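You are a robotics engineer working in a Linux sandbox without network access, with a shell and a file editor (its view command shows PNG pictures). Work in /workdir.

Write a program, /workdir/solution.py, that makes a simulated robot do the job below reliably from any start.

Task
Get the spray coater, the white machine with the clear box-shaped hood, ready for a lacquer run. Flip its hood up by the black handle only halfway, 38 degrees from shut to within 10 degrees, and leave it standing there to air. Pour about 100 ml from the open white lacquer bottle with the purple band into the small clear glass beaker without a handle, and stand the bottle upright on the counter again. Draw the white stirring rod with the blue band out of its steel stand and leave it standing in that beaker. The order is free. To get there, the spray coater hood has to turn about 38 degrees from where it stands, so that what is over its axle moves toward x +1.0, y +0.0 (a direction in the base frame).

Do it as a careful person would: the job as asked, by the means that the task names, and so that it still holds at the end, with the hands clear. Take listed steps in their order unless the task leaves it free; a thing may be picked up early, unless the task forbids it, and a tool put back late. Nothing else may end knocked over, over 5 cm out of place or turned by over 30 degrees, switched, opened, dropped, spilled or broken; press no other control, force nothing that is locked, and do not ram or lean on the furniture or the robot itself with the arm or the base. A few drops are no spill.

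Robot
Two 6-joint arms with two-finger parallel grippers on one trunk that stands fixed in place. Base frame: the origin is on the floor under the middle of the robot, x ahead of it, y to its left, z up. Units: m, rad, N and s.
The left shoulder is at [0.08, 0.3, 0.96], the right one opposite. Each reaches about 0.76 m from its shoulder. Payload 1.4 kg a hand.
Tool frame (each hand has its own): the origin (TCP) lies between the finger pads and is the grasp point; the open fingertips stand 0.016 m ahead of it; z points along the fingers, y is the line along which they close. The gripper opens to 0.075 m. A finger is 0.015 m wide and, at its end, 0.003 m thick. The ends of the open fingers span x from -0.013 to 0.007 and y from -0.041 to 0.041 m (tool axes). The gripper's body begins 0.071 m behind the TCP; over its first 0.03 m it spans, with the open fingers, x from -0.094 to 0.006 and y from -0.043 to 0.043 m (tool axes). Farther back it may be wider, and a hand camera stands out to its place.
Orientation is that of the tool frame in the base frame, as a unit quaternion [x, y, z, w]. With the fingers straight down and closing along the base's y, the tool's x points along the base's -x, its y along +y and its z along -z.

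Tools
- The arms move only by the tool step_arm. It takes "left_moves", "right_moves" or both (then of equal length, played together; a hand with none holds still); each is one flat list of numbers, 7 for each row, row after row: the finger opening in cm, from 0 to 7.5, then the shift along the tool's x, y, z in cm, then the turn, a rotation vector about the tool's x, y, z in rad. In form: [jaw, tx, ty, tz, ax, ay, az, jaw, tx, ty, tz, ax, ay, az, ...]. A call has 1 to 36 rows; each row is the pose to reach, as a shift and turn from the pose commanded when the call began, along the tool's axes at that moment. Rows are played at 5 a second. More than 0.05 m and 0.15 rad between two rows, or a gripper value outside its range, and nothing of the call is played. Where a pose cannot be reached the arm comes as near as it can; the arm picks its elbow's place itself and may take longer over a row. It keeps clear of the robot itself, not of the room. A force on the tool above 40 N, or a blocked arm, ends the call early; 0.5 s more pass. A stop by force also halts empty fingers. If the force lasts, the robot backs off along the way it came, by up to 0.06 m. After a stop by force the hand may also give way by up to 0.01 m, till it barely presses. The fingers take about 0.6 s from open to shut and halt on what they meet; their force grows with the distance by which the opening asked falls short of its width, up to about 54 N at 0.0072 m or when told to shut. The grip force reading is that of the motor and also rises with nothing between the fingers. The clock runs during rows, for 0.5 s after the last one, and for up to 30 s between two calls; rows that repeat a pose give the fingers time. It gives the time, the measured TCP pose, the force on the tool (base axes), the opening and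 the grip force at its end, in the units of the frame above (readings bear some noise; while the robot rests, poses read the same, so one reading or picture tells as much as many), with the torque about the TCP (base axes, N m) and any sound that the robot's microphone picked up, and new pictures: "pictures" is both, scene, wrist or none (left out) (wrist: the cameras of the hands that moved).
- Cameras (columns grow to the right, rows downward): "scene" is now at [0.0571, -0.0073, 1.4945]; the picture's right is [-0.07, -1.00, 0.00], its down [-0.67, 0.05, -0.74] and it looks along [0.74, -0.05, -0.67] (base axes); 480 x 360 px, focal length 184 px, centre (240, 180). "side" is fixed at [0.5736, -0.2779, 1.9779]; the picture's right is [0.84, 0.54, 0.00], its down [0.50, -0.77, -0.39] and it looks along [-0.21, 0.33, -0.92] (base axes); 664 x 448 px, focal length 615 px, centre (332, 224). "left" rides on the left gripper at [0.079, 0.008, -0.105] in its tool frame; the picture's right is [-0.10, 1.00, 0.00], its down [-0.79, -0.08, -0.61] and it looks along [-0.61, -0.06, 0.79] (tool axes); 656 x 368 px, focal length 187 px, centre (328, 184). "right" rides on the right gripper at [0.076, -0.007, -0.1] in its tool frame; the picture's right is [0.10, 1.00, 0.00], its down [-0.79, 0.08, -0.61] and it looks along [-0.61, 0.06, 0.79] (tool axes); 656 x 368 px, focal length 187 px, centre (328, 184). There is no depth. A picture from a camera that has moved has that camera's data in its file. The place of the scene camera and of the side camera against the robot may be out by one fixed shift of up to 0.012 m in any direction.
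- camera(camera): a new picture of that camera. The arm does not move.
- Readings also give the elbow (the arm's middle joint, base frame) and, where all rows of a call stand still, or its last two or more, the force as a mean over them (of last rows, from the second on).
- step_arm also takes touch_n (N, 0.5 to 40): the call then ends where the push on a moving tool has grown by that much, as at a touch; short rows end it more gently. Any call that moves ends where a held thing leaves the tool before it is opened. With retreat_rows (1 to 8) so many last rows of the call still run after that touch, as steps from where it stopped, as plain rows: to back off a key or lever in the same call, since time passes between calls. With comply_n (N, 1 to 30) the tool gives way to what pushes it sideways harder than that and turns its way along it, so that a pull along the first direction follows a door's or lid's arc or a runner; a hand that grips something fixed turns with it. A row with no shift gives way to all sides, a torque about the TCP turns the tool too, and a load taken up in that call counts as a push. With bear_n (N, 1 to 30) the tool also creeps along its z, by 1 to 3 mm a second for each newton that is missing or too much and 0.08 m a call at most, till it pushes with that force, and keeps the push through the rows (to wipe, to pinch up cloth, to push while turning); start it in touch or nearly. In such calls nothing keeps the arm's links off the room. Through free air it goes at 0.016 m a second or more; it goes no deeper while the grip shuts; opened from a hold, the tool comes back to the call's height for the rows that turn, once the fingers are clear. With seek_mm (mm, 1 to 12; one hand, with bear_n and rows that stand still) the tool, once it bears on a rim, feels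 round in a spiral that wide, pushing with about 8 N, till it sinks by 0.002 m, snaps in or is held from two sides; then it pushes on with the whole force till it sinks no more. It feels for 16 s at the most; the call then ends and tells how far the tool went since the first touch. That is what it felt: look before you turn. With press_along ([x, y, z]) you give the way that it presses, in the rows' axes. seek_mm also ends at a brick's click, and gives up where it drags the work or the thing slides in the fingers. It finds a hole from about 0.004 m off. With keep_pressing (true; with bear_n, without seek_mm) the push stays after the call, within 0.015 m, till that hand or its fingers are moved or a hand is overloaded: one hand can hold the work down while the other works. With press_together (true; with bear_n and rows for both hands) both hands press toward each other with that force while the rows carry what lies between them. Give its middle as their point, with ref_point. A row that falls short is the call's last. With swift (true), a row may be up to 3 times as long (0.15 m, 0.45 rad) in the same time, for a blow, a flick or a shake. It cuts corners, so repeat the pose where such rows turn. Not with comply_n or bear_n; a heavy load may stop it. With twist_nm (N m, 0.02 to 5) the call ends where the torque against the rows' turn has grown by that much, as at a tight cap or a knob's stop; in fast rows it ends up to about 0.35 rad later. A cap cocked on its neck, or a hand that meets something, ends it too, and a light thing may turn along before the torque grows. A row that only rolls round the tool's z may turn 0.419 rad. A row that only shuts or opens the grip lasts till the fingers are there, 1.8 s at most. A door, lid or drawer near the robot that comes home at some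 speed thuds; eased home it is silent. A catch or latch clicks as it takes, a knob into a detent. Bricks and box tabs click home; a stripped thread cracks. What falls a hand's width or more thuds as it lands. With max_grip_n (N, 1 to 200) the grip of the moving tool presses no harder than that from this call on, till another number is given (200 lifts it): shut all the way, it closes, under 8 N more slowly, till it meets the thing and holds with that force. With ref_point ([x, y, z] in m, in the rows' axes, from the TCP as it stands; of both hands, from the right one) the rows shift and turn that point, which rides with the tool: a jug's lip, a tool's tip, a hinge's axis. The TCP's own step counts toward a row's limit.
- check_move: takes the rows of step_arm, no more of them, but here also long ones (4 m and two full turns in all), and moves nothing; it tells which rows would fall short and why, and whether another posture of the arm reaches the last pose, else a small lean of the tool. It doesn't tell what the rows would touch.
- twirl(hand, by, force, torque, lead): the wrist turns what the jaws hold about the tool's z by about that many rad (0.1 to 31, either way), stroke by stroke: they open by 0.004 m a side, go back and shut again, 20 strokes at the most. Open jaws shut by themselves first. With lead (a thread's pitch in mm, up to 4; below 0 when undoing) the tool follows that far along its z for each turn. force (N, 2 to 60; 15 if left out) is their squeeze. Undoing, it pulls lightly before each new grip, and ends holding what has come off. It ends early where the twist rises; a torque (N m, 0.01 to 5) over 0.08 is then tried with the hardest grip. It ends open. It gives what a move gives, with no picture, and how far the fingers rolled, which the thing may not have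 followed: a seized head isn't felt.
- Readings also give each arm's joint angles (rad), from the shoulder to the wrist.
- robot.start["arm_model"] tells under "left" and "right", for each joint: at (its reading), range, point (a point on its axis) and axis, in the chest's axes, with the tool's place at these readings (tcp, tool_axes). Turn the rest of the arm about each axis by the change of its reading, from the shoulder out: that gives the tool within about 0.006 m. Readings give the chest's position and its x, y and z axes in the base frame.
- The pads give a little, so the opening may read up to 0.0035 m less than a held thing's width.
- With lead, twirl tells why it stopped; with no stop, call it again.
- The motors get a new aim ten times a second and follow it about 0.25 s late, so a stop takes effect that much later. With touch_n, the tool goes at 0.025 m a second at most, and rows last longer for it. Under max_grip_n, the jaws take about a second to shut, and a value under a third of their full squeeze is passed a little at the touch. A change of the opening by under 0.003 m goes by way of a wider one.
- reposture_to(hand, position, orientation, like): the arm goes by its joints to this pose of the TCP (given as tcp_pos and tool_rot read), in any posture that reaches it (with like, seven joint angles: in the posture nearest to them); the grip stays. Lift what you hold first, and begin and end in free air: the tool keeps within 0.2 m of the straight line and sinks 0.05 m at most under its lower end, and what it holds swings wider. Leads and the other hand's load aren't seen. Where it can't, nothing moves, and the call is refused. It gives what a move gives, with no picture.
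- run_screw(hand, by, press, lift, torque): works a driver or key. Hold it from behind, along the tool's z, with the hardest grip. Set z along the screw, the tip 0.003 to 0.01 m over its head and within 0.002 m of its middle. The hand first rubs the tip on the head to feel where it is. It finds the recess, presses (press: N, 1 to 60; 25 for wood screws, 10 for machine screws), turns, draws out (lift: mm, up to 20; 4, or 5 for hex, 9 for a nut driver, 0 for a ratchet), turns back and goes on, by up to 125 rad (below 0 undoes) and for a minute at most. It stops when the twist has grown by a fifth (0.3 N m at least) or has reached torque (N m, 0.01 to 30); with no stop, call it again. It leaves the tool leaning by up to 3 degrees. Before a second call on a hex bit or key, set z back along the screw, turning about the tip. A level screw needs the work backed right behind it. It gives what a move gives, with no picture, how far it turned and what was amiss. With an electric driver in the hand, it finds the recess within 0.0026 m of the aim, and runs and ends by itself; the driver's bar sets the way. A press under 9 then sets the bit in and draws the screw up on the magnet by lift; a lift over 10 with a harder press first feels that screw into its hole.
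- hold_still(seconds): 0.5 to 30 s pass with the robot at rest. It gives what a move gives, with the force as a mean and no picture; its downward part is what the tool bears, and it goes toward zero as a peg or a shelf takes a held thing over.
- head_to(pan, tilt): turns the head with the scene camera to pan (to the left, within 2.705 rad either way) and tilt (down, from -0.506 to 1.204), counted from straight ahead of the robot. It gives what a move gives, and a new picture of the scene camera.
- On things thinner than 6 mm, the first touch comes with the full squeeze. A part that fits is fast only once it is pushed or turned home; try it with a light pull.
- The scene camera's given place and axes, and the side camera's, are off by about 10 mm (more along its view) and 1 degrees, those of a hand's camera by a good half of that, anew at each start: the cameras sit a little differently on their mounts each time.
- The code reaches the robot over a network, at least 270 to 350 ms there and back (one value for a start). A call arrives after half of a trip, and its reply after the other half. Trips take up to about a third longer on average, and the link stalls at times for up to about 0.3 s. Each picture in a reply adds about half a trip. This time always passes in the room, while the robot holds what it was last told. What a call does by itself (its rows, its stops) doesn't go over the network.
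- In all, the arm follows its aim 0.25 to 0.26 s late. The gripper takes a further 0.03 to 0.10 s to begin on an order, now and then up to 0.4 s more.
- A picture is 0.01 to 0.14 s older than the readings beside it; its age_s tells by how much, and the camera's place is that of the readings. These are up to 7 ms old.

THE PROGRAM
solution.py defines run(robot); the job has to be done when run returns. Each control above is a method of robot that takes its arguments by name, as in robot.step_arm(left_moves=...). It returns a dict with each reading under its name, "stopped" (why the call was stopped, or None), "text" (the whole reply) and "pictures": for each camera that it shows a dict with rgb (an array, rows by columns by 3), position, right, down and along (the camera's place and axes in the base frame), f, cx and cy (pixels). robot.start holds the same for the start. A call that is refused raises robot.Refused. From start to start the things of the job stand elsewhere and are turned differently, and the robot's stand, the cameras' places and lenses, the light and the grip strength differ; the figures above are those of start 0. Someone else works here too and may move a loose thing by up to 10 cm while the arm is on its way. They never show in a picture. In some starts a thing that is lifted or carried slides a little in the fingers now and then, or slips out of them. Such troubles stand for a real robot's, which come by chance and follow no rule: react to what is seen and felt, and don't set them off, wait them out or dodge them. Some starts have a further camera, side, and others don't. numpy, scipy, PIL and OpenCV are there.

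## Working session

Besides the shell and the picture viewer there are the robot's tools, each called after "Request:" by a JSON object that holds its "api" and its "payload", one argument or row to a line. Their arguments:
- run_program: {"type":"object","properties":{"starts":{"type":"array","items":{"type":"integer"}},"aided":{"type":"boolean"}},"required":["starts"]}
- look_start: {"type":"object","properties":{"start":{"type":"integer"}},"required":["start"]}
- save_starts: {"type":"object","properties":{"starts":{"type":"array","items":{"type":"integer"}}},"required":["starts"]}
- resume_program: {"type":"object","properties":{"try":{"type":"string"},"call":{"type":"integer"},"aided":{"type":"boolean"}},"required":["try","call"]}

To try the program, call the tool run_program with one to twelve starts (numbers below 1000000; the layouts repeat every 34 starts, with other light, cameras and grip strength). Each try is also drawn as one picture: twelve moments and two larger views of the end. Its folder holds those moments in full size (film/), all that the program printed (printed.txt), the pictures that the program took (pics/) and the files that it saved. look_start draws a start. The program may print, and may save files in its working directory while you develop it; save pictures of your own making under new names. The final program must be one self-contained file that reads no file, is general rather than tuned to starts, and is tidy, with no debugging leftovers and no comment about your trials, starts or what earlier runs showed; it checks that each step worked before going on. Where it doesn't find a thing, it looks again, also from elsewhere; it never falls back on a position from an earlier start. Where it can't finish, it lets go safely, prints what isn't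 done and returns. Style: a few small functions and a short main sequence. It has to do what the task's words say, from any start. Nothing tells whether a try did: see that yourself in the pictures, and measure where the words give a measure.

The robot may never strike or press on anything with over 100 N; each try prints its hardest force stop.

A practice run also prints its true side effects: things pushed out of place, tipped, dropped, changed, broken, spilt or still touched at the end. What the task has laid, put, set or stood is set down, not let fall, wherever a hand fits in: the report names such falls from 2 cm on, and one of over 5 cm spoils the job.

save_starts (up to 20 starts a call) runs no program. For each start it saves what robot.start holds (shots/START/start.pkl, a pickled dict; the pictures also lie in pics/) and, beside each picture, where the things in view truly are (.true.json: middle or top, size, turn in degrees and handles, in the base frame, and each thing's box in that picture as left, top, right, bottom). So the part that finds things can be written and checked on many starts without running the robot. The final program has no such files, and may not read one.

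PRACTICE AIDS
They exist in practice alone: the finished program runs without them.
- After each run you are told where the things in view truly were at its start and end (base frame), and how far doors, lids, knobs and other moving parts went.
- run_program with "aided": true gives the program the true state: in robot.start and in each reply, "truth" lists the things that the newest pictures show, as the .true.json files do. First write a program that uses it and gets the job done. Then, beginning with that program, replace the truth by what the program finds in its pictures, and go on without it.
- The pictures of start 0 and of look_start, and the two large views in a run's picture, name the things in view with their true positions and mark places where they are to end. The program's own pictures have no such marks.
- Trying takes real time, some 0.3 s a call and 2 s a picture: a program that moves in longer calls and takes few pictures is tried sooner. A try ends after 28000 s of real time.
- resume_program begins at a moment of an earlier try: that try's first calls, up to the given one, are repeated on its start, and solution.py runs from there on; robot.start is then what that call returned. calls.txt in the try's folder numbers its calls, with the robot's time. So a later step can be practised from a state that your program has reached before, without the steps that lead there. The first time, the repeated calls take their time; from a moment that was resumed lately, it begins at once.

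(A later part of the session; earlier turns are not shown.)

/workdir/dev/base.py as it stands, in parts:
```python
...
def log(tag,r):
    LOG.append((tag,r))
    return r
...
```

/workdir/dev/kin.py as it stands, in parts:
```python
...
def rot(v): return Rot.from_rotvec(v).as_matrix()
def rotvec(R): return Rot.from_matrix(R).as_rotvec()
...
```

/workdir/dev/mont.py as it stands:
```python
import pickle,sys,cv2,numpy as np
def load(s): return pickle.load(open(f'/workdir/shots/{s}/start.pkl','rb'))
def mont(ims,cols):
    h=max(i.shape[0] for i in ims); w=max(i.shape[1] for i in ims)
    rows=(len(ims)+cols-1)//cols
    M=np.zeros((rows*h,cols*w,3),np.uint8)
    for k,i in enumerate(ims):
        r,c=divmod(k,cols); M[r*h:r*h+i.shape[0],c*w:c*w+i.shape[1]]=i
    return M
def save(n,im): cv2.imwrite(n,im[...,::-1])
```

Request:
{"api": "run_program", "payload": {
  "starts": [0],
  "aided": true
}}

```text
start 0: the program ran to its end; ended at 35 s after 15 calls; force stops 0; side effects: none; picture: runs/003_start0/film.png
truly, at the start (base frame, m): spray coater hood middle [0.727, 0.07, 1.112], turned to -0.0 degrees (shut 0.0, open 75.0); lacquer bottle middle [0.433, -0.146, 0.994], turned -60.0 degrees; lab beaker middle [0.476, 0.059, 0.947], turned -90.0 degrees; wash counter top [0.5, -0.1, 0.9], turned -90.0 degrees; stirring rod middle [0.445, 0.174, 1.008], turned -180.0 degrees; stirring rod stand middle [0.445, 0.174, 0.937], turned -180.0 degrees; lid middle [0.52, -0.26, 0.908], turned -180.0 degrees; potting mould middle [0.5, 0.482, 0.925], turned -90.0 degrees; spray coater power switch middle [0.603, 0.202, 0.946], turned to -7.0 degrees (shut -7.0, open 7.0); spray coater start button middle [0.604, 0.154, 0.946], slid to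 -0.0 (shut 0.0, open 0.003); spray coater stop button middle [0.604, 0.104, 0.946], slid to -0.0 (shut 0.0, open 0.003); measuring jug middle [0.5, 0.642, 0.972], turned -90.0 degrees; wash cupboard second door middle [0.41, 0.365, 0.493], turned to 0.0 degrees (shut 0.0, open 95.0); vacuum chamber pump switch middle [0.633, 0.552, 0.943], turned to -7.0 degrees (shut -7.0, open 7.0); wash cupboard third door middle [0.41, -0.125, 0.493], turned to 0.0 degrees (shut 0.0, open 95.0); vacuum chamber power switch middle [0.633, 0.596, 0.943], turned to -7.0 degrees (shut -7.0, open 7.0)
truly, at the end (base frame, m): spray coater hood middle [0.727, 0.07, 1.112], turned to -0.0 degrees (shut 0.0, open 75.0); lacquer bottle middle [0.433, -0.146, 0.994], turned -60.0 degrees; lab beaker middle [0.476, 0.059, 0.947], turned -90.0 degrees; wash counter top [0.5, -0.1, 0.9], turned -90.0 degrees; stirring rod middle [0.445, 0.174, 1.008], turned -180.0 degrees; spray coater stop button middle [0.604, 0.104, 0.946], slid to -0.0 (shut 0.0, open 0.003); stirring rod stand middle [0.445, 0.174, 0.937], turned -180.0 degrees; spray coater start button middle [0.604, 0.154, 0.946], slid to -0.0 (shut 0.0, open 0.003); spray coater power switch middle [0.603, 0.202, 0.946], turned to -7.0 degrees (shut -7.0, open 7.0); spray coater nozzle middle [0.779, 0.14, 1.121], slid to 0.0 (shut 0.0, open 0.14); lid middle [0.52, -0.26, 0.908], turned -180.0 degrees; vacuum chamber vent valve middle [0.744, 0.365, 1.035], turned to 0.0 degrees (shut 0.0, open 90.0); spray coater dip tube middle [0.8, -0.15, 1.122], slid to 0.21 (shut 0.0, open 0.21); circuit board middle [0.5, -0.7, 0.908], turned -180.0 degrees
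truly, parts that move: spray coater hood turns from 0 (shut) to 75 (open) degrees: -0 at the start, -0 to -0 on the way, -0 at the end; spray coater power switch turns from -7 (shut) to 7 (open) degrees: -7 at the start, -7 to -7 on the way, -7 at the end; spray coater start button slides from 0 (shut) to 3 (open) mm: -0 at the start, -0 to -0 on the way, -0 at the end; spray coater stop button slides from 0 (shut) to 3 (open) mm: -0 at the start, -0 to -0 on the way, -0 at the end; wash cupboard second door turns from 0 (shut) to 95 (open) degrees: 0 at the start, 0 to 0 on the way, 0 at the end; vacuum chamber pump switch turns from -7 (shut) to 7 (open) degrees: -7 at the start, -7 to -7 on the way, -7 at the end; wash cupboard third door turns from 0 (shut) to 95 (open) degrees: 0 at the start, 0 to 0 on the way, 0 at the end; vacuum chamber power switch turns from -7 (shut) to 7 (open) degrees: -7 at the start, -7 to -7 on the way, -7 at the end
0.0], [0.0, 1.0, 0.0], [0.0, 0.0, 1.0]]
head pan, tilt: [0.0, 0.799]
bot far      r t=10.4 p=[ 0.2817 -0.2012  1.0622] err=[-0.9492 -0.4768  2.2   ] rerr=[-0.3 -0.1  0.2] f=[ 1.  -1.7  1.3] op=0.075 gf=0.0 
bot mid      r t=12.2 p=[ 0.3203 -0.1847  1.0107] err=[0.0631 2.3424 0.7   ] rerr=[ 0.5  0.5 -0.1] f=[-0.1  2.7  2.6] op=0.075 gf=0.0 
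bot near     r t=13.6 p=[ 0.3664 -0.169   0.9847] err=[-5.52   -0.7687 -5.3   ] rerr=[-0.1  1.  -0.3] f=[-3.2  0.2 -1.7] op=0.075 gf=0.0 
bot up       r t=15.4 p=[ 0.3203 -0.1857  1.0764] err=[ 0.0631  1.3424 -3.6   ] rerr=[-0.1  0.3  0.3] f=[ 0.8 -1.7 -3.4] op=0.075 gf=0.1 
park         r t=18.0 p=[ 0.2486 -0.4016  1.0766] err=[-1.4 -1.6 -3.4] rerr=[-0.   0.1 -0.3] f=[ 1.1  3.4 -4.1] op=0.075 gf=0.0 
rod far      l t=20.3 p=[0.3104 0.2232 1.106 ] err=[-3.043   1.3172 -4.    ] rerr=[ 0.6  0.8 -0.3] f=[-0.7  1.5 -4. ] op=0.075 gf=0.1 
rod near     l t=22.4 p=[0.396  0.195  1.0829] err=[-2.0154  3.899   2.9   ] rerr=[ 0.2 -0.2  0.2] f=[-0.9  0.8 -0.1] op=0.075 gf=0.1 
rod far      l t=24.2 p=[0.3134 0.2205 1.1063] err=[-0.043  -1.3828 -3.7   ] rerr=[-0.   0.3 -0. ] f=[ 0.8 -1.  -1.1] op=0.075 gf=0.0 
bk far       l t=25.9 p=[0.3254 0.1167 1.0792] err=[-0.2492  2.9768 -0.8   ] rerr=[-0.1 -0.  -0.3] f=[ 0.1  2.5 -1.6] op=0.075 gf=0.0 
bk near      l t=27.5 p=[0.3803 0.0928 1.1018] err=[-1.7307 -0.402   1.8   ] rerr=[-0.1 -0.2  0.3] f=[-5.3  3.6 -6.1] op=0.075 gf=0.0 
bk roll      l t=31.9 p=[0.3261 0.1136 1.1505] err=[ 0.4508 -0.1232  0.5   ] rerr=[-0.1  0.4  0.4] f=[ 1.4 -2.   3.7] op=0.075 gf=0.0 
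h roll       l t=34.3 p=[0.4904 0.1044 1.168 ] err=[-1.6307  0.198  -0.    ] rerr=[ 0.2 -0.  -0.4] f=[-4.7  3.  -3.6] op=0.075 gf=0.1 
t: 34.3
left_tcp_pos: [0.4904, 0.1044, 1.168]
left_tool_rot: [0.582, 0.576, 0.405, 0.406]
left_force: [-4.7, 3.0, -3.6]
left_moment: [-0.02, -0.05, 0.02]
left_opening: 0.075
left_finger_force: 0.1
left_joint angles: [0.717, 0.101, 0.0, 1.573, 0.344, 2.232, -1.286]
left_elbow: [0.0946, 0.2696, 1.2236]
right_tcp_pos: [0.2487, -0.4026, 1.0776]
right_tool_rot: [0.002, 0.924, -0.002, 0.383]
right_force: [0.4, 2.6, -1.6]
right_moment: [-0.05, -0.03, -0.05]
right_opening: 0.075
right_finger_force: 0.0
right_joint angles: [-0.782, -0.59, 0.0, 1.962, 1.148, 1.052, -0.609]
right_elbow: [-0.0298, -0.2088, 1.1761]
left joints allow a turn about the tool's z of: [0.698, -3.316]
chest position: [-0.0001, -0.0001, 0.96]
chest axes: [[1.0, 0.0, 0.0], [0.0, 1.0, 0.0], [0.0, 0.0, 1.0]]
head pan, tilt: [0.0, 0.799]
```

```bash
cd /workdir/runs/003_start0; ls . pics film; cat calls.txt | cut -c1-200; head -c 3500 printed.txt
```

```text
.:
calls.txt
film
film.png
log.pkl
pics
printed.txt
solution.py

film:
00_0s.png
01_6s.png
02_8s.png
03_8s.png
04_10s.png
05_15s.png
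06_20s.png
07_26s.png
08_32s.png
09_32s.png
10_34s.png
11_35s.png

pics:
000_left.json
000_left.png
000_right.json
000_right.png
000_scene.json
000_scene.png
000_side.json
000_side.png
001_left.json
001_left.png
002_right.json
002_right.png
004_scene.json
004_scene.png
005_right.json
005_right.png
005_scene.json
005_scene.png
006_right.json
006_right.png
007_right.json
007_right.png
008_right.json
008_right.png
011_left.json
011_left.png
011_scene.json
011_scene.png
012_left.json
012_left.png
014_left.json
014_left.png
016_left.json
016_left.png
017_left.json
017_left.png
017_scene.json
017_scene.png
018_left.json
018_left.png
018_scene.json
018_scene.png
1 2.9 s step_arm
2 6.4 s step_arm
3 7.9 s head_to
4 10.4 s step_arm
5 12.2 s step_arm
6 13.6 s step_arm
7 15.4 s step_arm
8 18.0 s step_arm
9 20.3 s step_arm
10 22.4 s step_arm
11 24.2 s step_arm
12 25.9 s step_arm
13 27.5 s step_arm
14 31.9 s step_arm
15 34.3 s step_arm
dict_keys(['stopped', 'text', 't', 'left_tcp_pos', 'left_tool_rot', 'left_force', 'left_moment', 'left_opening', 'left_finger_force', 'left_joint angles', 'left_elbow', 'right_tcp_pos', 'right_tool_rot', 'right_force', 'right_moment', 'right_opening', 'right_finger_force', 'right_joint angles', 'right_elbow', 'chest position', 'chest axes', 'head pan, tilt', 'truth', 'pictures', 'arm_model'])
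[{'name': 'lacquer bottle', 'centre': [0.433, -0.146, 0.994], 'size': [0.072, 0.072, 0.188], 'yaw': -60.0, 'tilt': 0, 'foot_top_z': [0.9, 1.088]}, {'name': 'lab beaker', 'centre': [0.476, 0.059, 0.947], 'size': [0.075, 0.071, 0.095], 'yaw': -90.0, 'tilt': 0, 'foot_top_z': [0.9, 0.995]}]
park         l t=2.9 p=[0.2484 0.4004 1.0784] err=[-1.6  0.4 -1.6] rerr=[-0.1  0.6  0.8] f=[ 0.7 -2.7 -4. ] op=0.075 gf=0.0 
park         r t=6.4 p=[ 0.2493 -0.3988  1.0786] err=[-0.7  1.2 -1.4] rerr=[ 0.4  0.7 -0.2] f=[ 2.5  2.5 -1.1] op=0.075 gf=0.1 
t: 7.9
left_tcp_pos: [0.2484, 0.4006, 1.079]
left_tool_rot: [-0.006, 0.925, 0.003, 0.38]
left_force: [0.2, -2.0, -2.5]
left_moment: [0.03, 0.02, 0.08]
left_opening: 0.075
left_finger_force: 0.0
left_joint angles: [-0.766, -0.592, 0.0, 1.955, 1.155, 1.072, -0.588]
left_elbow: [-0.0288, 0.2124, 1.1787]
right_tcp_pos: [0.2492, -0.3992, 1.0787]
right_tool_rot: [0.001, 0.926, 0.003, 0.378]
right_force: [0.1, 0.8, -0.3]
right_moment: [0.0, 0.05, -0.11]
right_opening: 0.075
right_finger_force: 0.0
right_joint angles: [-0.763, -0.585, 0.0, 1.951, 1.161, 1.063, -0.595]
right_elbow: [-0.0297, -0.2135, 1.1784]
chest position: [-0.0001, -0.0001, 0.96]
chest axes: [[1.0, 0.0, 0.0], [0.0, 1.0, 0.0], [0.0, 0.0, 1.0]]
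head pan, tilt: [0.0, 0.799]
bot far      r t=10.4 p=[ 0.2817 -0.2012  1.0622] err=[-0.9492 -0.4768  2.2   ] rerr=[-0.3 -0.1  0.2] f=[ 1.  -1.7  1.3] op=0.075 gf=0.0 
bot mid      r t=12.2 p=[ 0.3203 -0.1847  1.0107] err=[0.0631 2.3424 0.7   ] rerr=[ 0.5  0.5 -0.1] f=[-0.1  2.7  2.6] op=0.075 gf=0.0 
bot near     r t=13.6 p=[ 0.3664 -0.169   0.9847] err=[-5.52   -0.7687 -5.3   ] rerr=[-0.1  1.  -0.3] f=[-3.2  0.2 -1.7] op=0.075 gf=0.0 
bot up       r t=15.4 p=[ 0.3203 -0.1857  1.0764] err=[ 0.0631  1.3424 -3.6   ] rerr=[-0.1  0.3  0.3] f=[ 0.8 -1.7 -3.4] op=0.075 gf=0.1 
park         r t=18.0 p=[ 0.2486 -0.4016  1.0766] err=[-1.4 -1.6 -3.4] rerr=[-0.   0.1 -0.3] f=[ 1.1  3.4 -4.1] op=0.075 gf=0.0 
rod far      l t=20.3 p=[0.3104 0.2232 1.106 ] err=[-3.043   1.3172 -4.    ] rerr=[ 0.6  0.8 -0.3] f=[-0.7  1.5 -4. ] op=0.075 gf=0.1 
rod near     l t=22.4 p=[0.396  0.195  1.0829] err=[-2.0154  3.899   2.9   ] rerr=[ 0.2 -0.2  0.2] f=[-0.9  0.8 -0.1] op=0.075 gf=0.1 
rod far      l t=24.2 p=[0.3134 0.2205 1.1063] err=[-0.043  -1.3828 -3.7   ] rerr=[-0.   0.3 -0. ] f=[ 0.8 -1.  -1.1] op=0.075 gf=0.0 
bk far       l t=25.9 p=[0.3254 0.1167 1.0792] err=[-0.2492  2.9768 -0.8   ] rerr=[-0.1 -0.  -0.3] f=[ 0.1  2.5 -1.6] op=0.075 gf=0.0 
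bk near      l t=27.5 p=[0.3803 0.0928 1.1018] err=[-1.7307 -0.402   1.8   ] rerr=[-0.1 -0.2  0.3] f=[-5.3  3.6 -6.1] op=0.075 gf=0.0 
bk roll      l t=31.9 p=[0.3261 0.1136 1.1505] err=[ 0.4508 -0.1232  0.5   ] rerr=[-0.1  0.4  0.4] f=[ 1.4 -2.   3.7] op=0.075 gf=0.0 
h roll       l t=34.3 p=[0.4904 0.1044 1.168 ] err=[-1.6307  0.198  -0.    ] rerr=[ 0.2 -0.  -0.4] f=[-4.7  3.  -3.6] op=0.075 gf=0.1 
t: 34.3
left_tcp_pos: [0.4904, 0.1044, 1.168]
left_tool_rot: [0.582, 0.576, 0.405, 0.406]
left_force: [-4.7, 3.0, -3.6]
left_moment: [-0.02, -0.05, 0.02]
left_opening: 0.075
left_finger_force: 0.1
le
```

View /workdir/runs/003_start0/film.png

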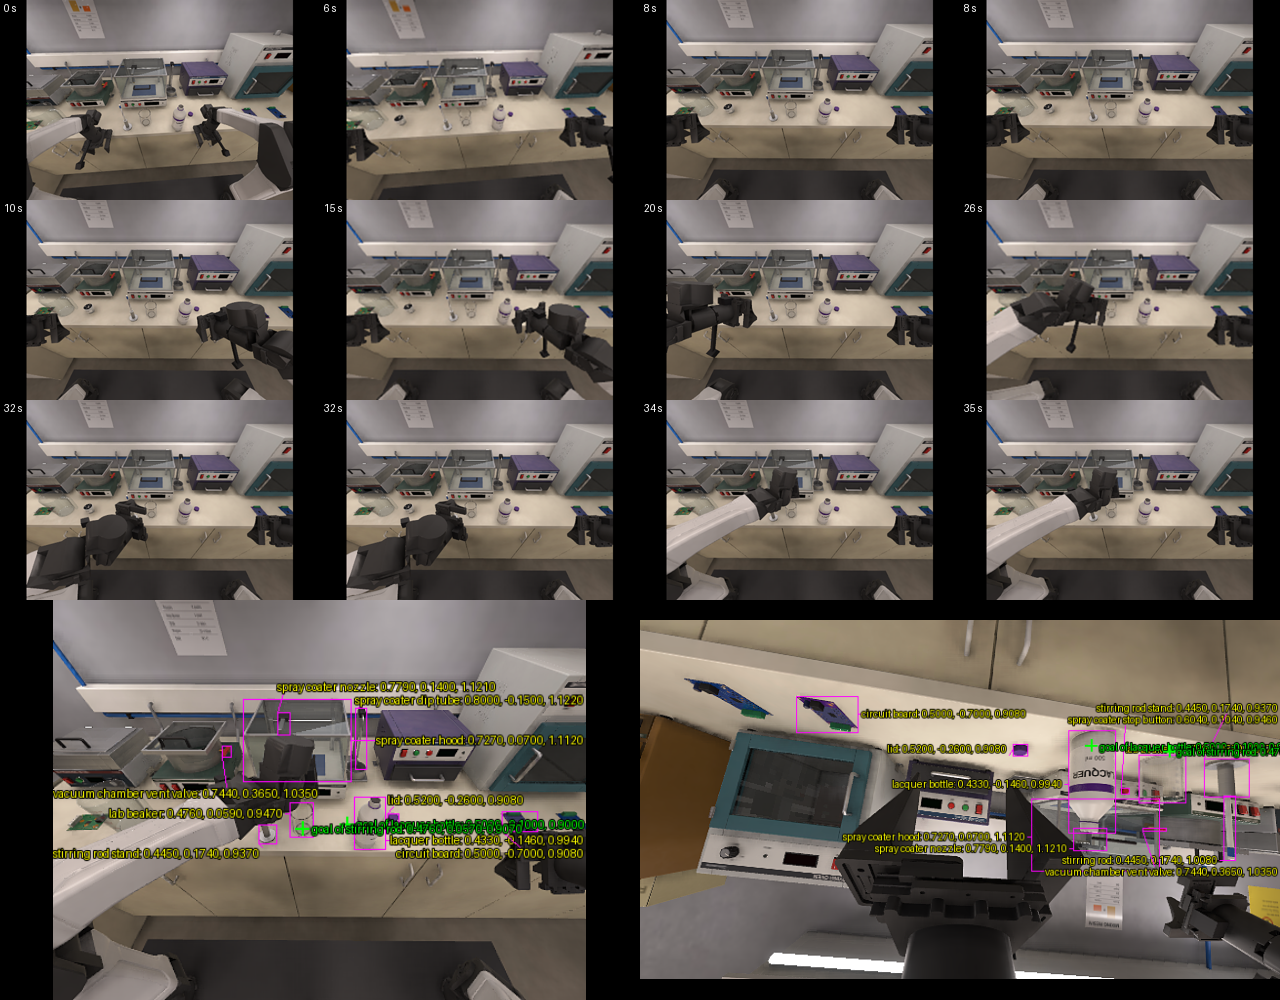

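```bash
cd /workdir/dev; cat >> mont.py <<'E'
def rd(p): return cv2.imread(p)[...,::-1]
def runmont(run,names,cols=3,out='/tmp/a.png',flip=True,scale=1):
    ims=[]
    for n in names:
        im=rd(f'/workdir/runs/{run}/pics/{n}.png')
        if flip and ('left' in n or 'right' in n): im=im[::-1,::-1]
        im=np.ascontiguousarray(cv2.resize(im,None,fx=scale,fy=scale,interpolation=cv2.INTER_CUBIC))
        cv2.putText(im,n,(4,14),0,0.5,(255,255,0),1); ims.append(im)
    save(out,mont(ims,cols))
E
python3 -c "
from mont import *
runmont('003_start0',['001_left','002_right','005_right','006_right','007_right','008_right','011_left','012_left','014_left','016_left','017_left','018_left'])
"
```

```text
(no output)
```

View /tmp/a.png

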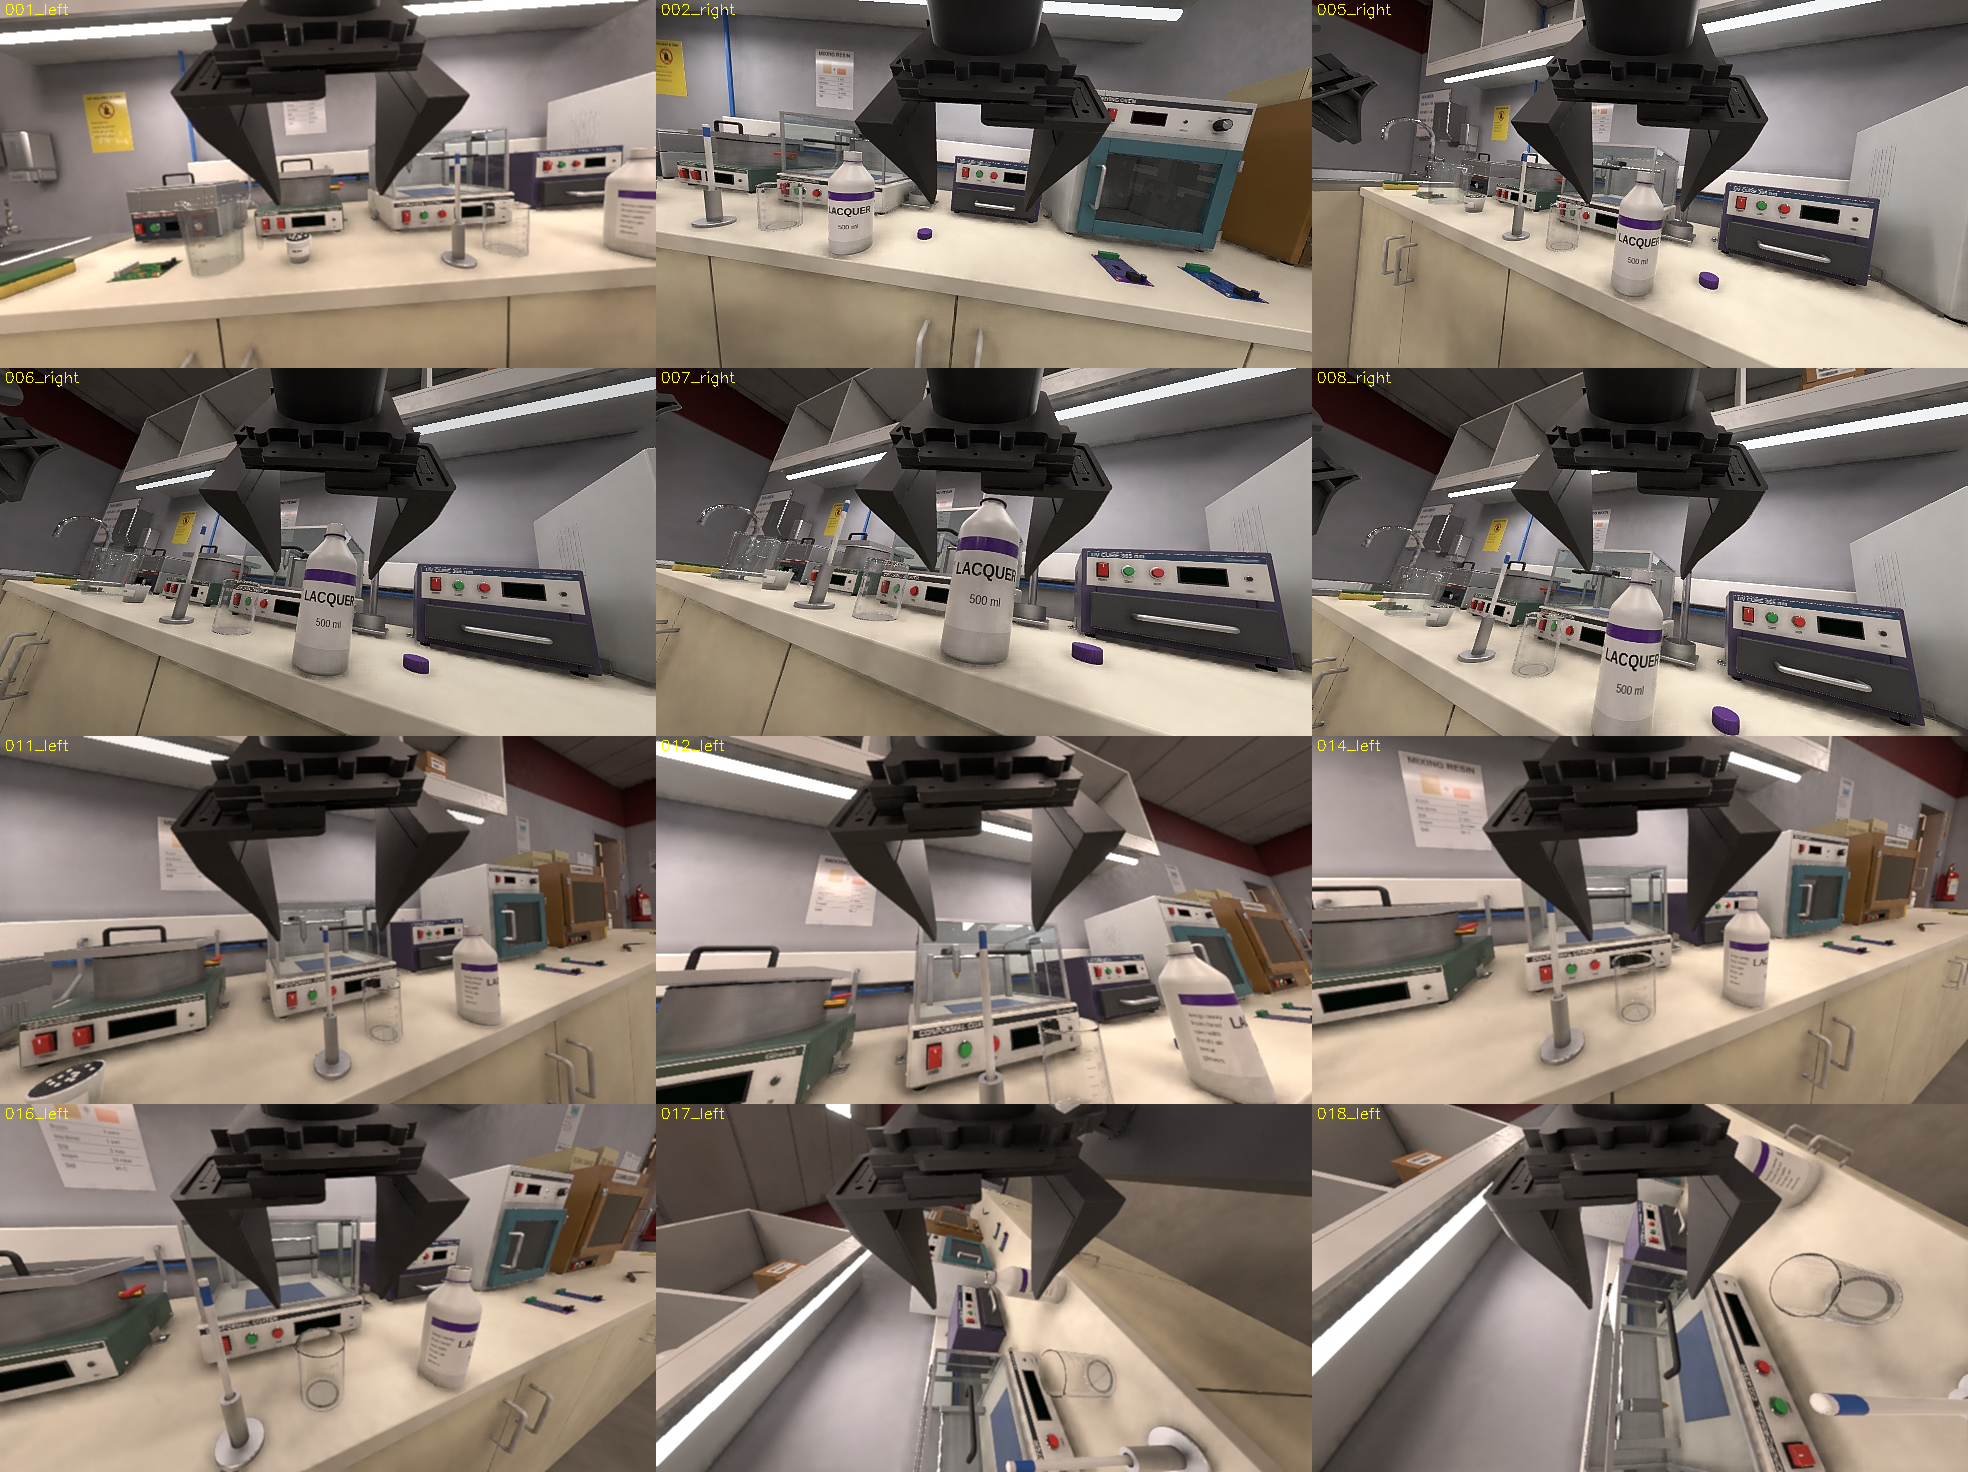

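```bash
cd /workdir/dev; cat >> mont.py <<'E'
def proj(c,P):
    d=np.asarray(P,float)-c['position']; z=d@c['along']
    return np.stack([c['cx']+c['f']*(d@c['right'])/z,c['cy']+c['f']*(d@c['down'])/z],-1)
def circle(c,r,n=48):
    a=np.linspace(0,2*np.pi,n+1); return np.array(c)+r*np.c_[np.cos(a),np.sin(a),0*a]
def poly(im,uv,s,col=(0,255,0),off=0.0):
    cv2.polylines(im,[np.round(((uv+off)*s-0.5)*16).astype(np.int32)],False,col,1,cv2.LINE_AA,4)
def up(im,s): return np.ascontiguousarray(cv2.resize(im,None,fx=s,fy=s,interpolation=cv2.INTER_CUBIC))
def loadlog(run): return pickle.load(open(f'/workdir/runs/{run}/log.pkl','rb'))
E
cat > t2.py <<'E'
from mont import *
L=loadlog('003_start0')
ims=[]
for tag,r in L:
    for k,c in r['pictures'].items():
        if (tag,k) in [('bot near','right'),('rod near','left'),('bk near','left'),('h roll','left')]:
            im=up(c['rgb'],1.5); s=1.5
            for z,rr in((0.9,.036),(1.03,.036),(1.088,.014)): poly(im,proj(c,circle((0.433,-0.146,z),rr)),s)
            for z in(0.9,0.995): poly(im,proj(c,circle((0.476,0.057,z),.0355)),s)
            poly(im,proj(c,[(0.445,0.174,0.9),(0.445,0.174,1.108)]),s)
            poly(im,proj(c,circle((0.445,0.174,0.9),.028)),s)
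            poly(im,proj(c,[(0.586,0.01,1.098),(0.586,0.13,1.098)]),s)
            for y in (0.202,0.154,0.104): poly(im,proj(c,circle((0.6,y,0.946),.002)),s)
            ims.append(im[::-1,::-1])
            print(tag,[ (t['name'],t.get('box')) for t in r['truth']][:4], c.keys())
save('/tmp/a.png',mont(ims,2))
c=[r for t,r in L if t=='bot near'][0]['pictures']['right']
c2=[r for t,r in L if t=='bot far'][0]['pictures']['right']
save('/tmp/b.png',mont([up(c['rgb'][::-1,::-1][100:320,230:430],4),up(c2['rgb'][::-1,::-1][130:310,180:380],4)],2))
E
python3 t2.py
```

```text
bot near [('spray coater hood', None), ('lacquer bottle', None), ('lab beaker', None), ('wash counter', None)] dict_keys(['position', 'right', 'down', 'along', 'f', 'cx', 'cy', 'age_s', 'rgb'])
rod near [('spray coater hood', None), ('lacquer bottle', None), ('lab beaker', None), ('wash counter', None)] dict_keys(['position', 'right', 'down', 'along', 'f', 'cx', 'cy', 'age_s', 'rgb'])
bk near [('spray coater hood', None), ('lacquer bottle', None), ('lab beaker', None), ('wash counter', None)] dict_keys(['position', 'right', 'down', 'along', 'f', 'cx', 'cy', 'age_s', 'rgb'])
h roll [('spray coater hood', None), ('lacquer bottle', None), ('lab beaker', None), ('wash counter', None)] dict_keys(['position', 'right', 'down', 'along', 'f', 'cx', 'cy', 'age_s', 'rgb'])
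```

View /tmp/a.png

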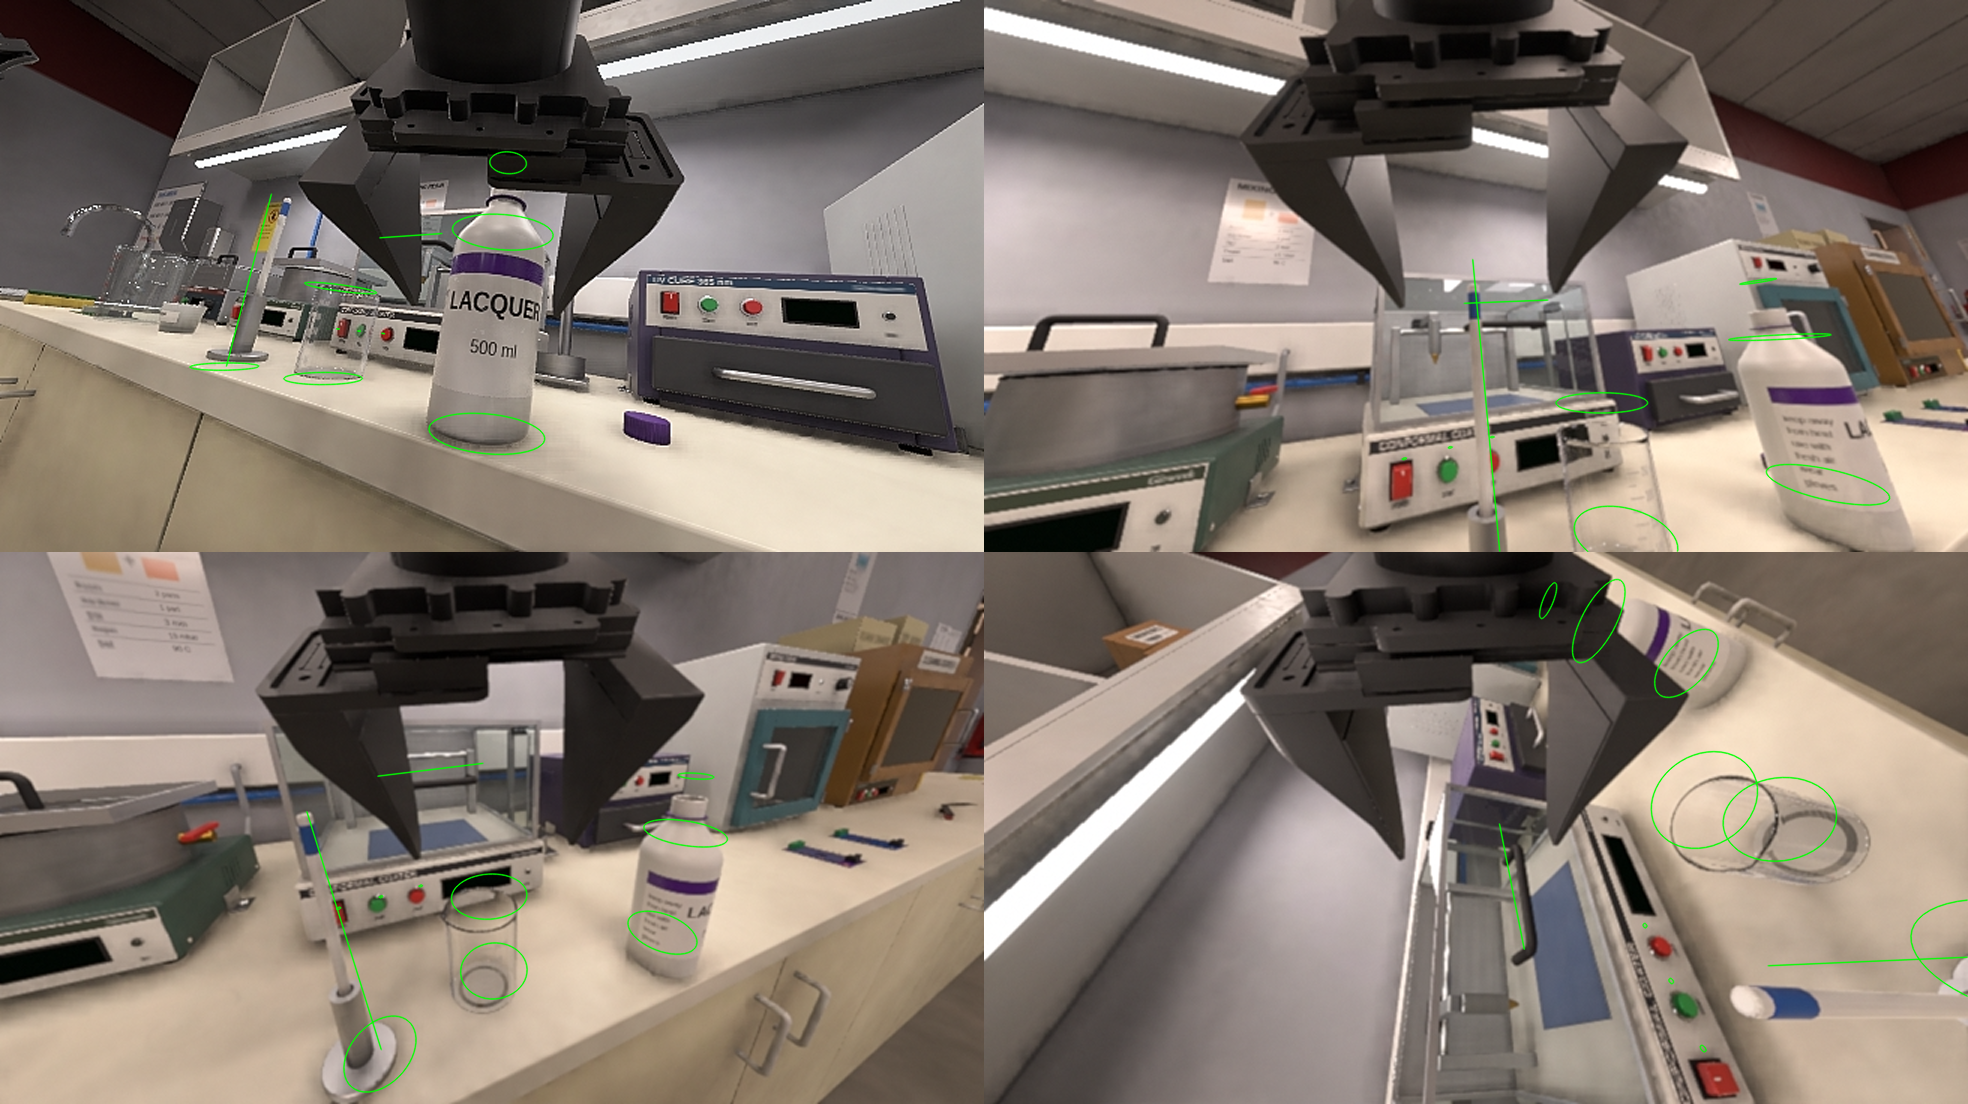

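View /tmp/b.png

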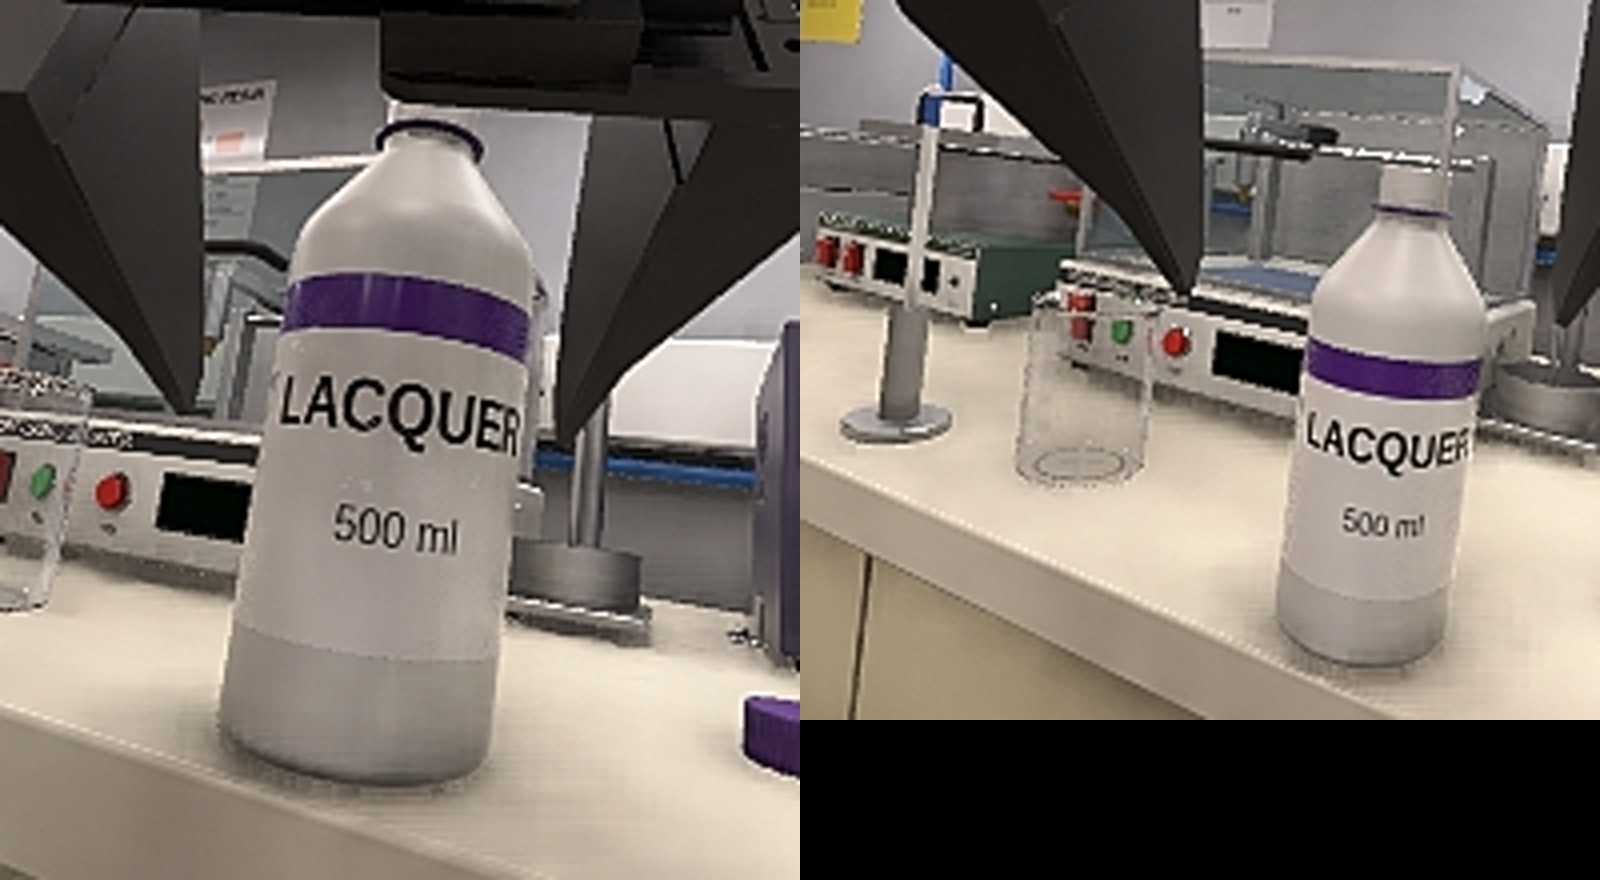

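```bash
cd /workdir/dev; cat > vis.py <<'E'
import cv2, numpy as np
from kin import *
class View:
    def __init__(s,pic):
        s.rgb=pic['rgb']; s.f=pic['f']; s.c=np.array([pic['cx'],pic['cy']])-0.5
        s.p=np.array(pic['position'],float); s.R=Rot.from_matrix(np.c_[pic['right'],pic['down'],pic['along']]).as_matrix()
        s.R0=s.R.copy(); s.p0=s.p.copy()
    def px(s,P):
        d=(np.asarray(P,float)-s.p)@s.R
        return s.c+s.f*d[...,:2]/np.maximum(d[...,2:],1e-3)
    def ray(s,uv):
        uv=np.asarray(uv,float); d=np.concatenate([(uv-s.c)/s.f,np.ones(uv.shape[:-1]+(1,))],-1)@s.R.T
        return d/np.linalg.norm(d,axis=-1,keepdims=True)
def segments(v):
    g=cv2.cvtColor(v.rgb,cv2.COLOR_RGB2GRAY)
    g=cv2.createCLAHE(2.0,(4,4)).apply(g)
    seg=cv2.createLineSegmentDetector().detect(g)[0].reshape(-1,2,2).astype(float)
    ln=np.linalg.norm(seg[:,0]-seg[:,1],axis=1)
    return seg[ln>15],ln[ln>15]
def level(v,span=8,dbg=False):
    seg,ln=segments(v)
    a,b=v.ray(seg[:,0]),v.ray(seg[:,1]); n=np.cross(a,b); n/=np.linalg.norm(n,axis=1,keepdims=True)
    g=np.radians(np.arange(-span,span+.1,1.0)); G=np.stack(np.meshgrid(g,g,g),-1).reshape(-1,3)
    e=np.abs(n@rot(G).transpose(0,2,1)).min(-1)
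    w=G[(np.exp(-(e/0.015)**2)@ln).argmax()]; Q=rot(w)
    for s in (0.02,0.015,0.01,0.01,0.008,0.008):
        m=n@Q.T; k=np.abs(m).argmin(1); e=m[np.arange(len(m)),k]
        J=np.cross(m,np.eye(3)[k]); W=ln*np.exp(-(e/s)**2)
        H=J.T@(J*W[:,None]); Q=rot(-np.linalg.solve(H+np.eye(3),J.T@(W*e)))@Q
    v.R=Q@v.R
    return rotvec(Q),np.linalg.eigvalsh(H)[0],W.sum()/ln.sum(),seg,k,W/ln
E
cat > t3.py <<'E'
from mont import *; from vis import *
np.set_printoptions(precision=2,suppress=True,linewidth=150)
L=loadlog('003_start0')
ims=[]
for tag,r in L:
    for k,c in r['pictures'].items():
        v=View(c); w,h,fr,seg,kk,W=level(v)
        print(f'{tag:10s}{k:6s}',np.degrees(w),'in cam',np.degrees(v.R.T@w),round(h),round(fr,2))
        if (tag,k) in [('bot near','right'),('rod near','left'),('bk near','left'),('h roll','left')]:
            im=up(c['rgb'],1.5); s=1.5
            for sg,a,ww in zip(seg,kk,W):
                if ww>0.3: poly(im,sg,s,[(255,0,0),(255,255,0),(0,0,255)][a],.5)
            for z,rr in((0.9,.036),(1.03,.036),(1.088,.014)): poly(im,v.px(circle((0.433,-0.146,z),rr)),s,off=.5)
            for z in(0.9,0.995): poly(im,v.px(circle((0.476,0.057,z),.0355)),s,off=.5)
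            poly(im,v.px([(0.445,0.174,0.9),(0.445,0.174,1.108)]),s,off=.5)
            poly(im,v.px(circle((0.445,0.174,0.9),.028)),s,off=.5)
            poly(im,v.px([(0.586,0.01,1.098),(0.586,0.13,1.098)]),s,off=.5)
            for y in (0.202,0.154,0.104): poly(im,v.px(circle((0.6,y,0.946),.002)),s,off=.5)
            ims.append(im[::-1,::-1])
save('/tmp/a.png',mont(ims,2))
E
python3 t3.py
```

```text
start     scene  [-0.04  0.18  0.3 ] in cam [-0.18 -0.18 -0.24] 459 0.47
start     right  [-1.56 -1.53  2.58] in cam [-1.36  0.23 -3.08] 399 0.37
start     left   [ 0.4  -4.23  2.89] in cam [-4.19  2.39 -1.77] 441 0.36
start     side   [-0.01 -1.03  0.27] in cam [-0.57  0.69 -0.59] 475 0.52
park      left   [ 0.17 -2.94  2.43] in cam [-2.76  2.64 -0.03] 643 0.39
park      right  [-2.83 -0.16  0.67] in cam [-0.01  0.26 -2.9 ] 751 0.46
head      scene  [-0.01  0.36  0.29] in cam [-0.36 -0.19 -0.21] 415 0.56
bot far   scene  [-0.02  0.31  0.29] in cam [-0.31 -0.19 -0.22] 408 0.52
bot far   right  [-1.91 -2.09  0.49] in cam [-1.18  0.28 -2.61] 766 0.45
bot mid   right  [-2.04 -1.81 -0.18] in cam [-0.89  0.31 -2.57] 1005 0.47
bot near  right  [-2.16 -1.75 -0.17] in cam [-0.79  0.3  -2.65] 1035 0.5
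bot up    right  [-1.87 -2.25 -0.33] in cam [-1.33  0.12 -2.62] 1014 0.45
rod far   scene  [0.06 0.16 0.36] in cam [-0.16 -0.29 -0.22] 417 0.53
rod far   left   [-2.68 -3.13  2.45] in cam [-3.76  2.68 -1.33] 688 0.38
rod near  left   [-3.11 -2.86  1.48] in cam [-3.68  2.18 -1.34] 803 0.4
bk far    left   [-3.52 -2.85  2.19] in cam [-3.91  1.95 -2.48] 786 0.42
bk near   left   [-3.06 -3.38  2.38] in cam [-4.23  1.88 -2.26] 734 0.42
bk roll   scene  [-0.02  0.36  0.22] in cam [-0.36 -0.14 -0.17] 355 0.49
bk roll   left   [-5.22 -1.93  0.97] in cam [-0.24  5.51 -1.21] 668 0.43
h roll    scene  [0.02 0.25 0.3 ] in cam [-0.25 -0.22 -0.2 ] 337 0.46
h roll    left   [-4.57 -3.49  0.5 ] in cam [-0.73  5.58 -1.31] 338 0.44
```

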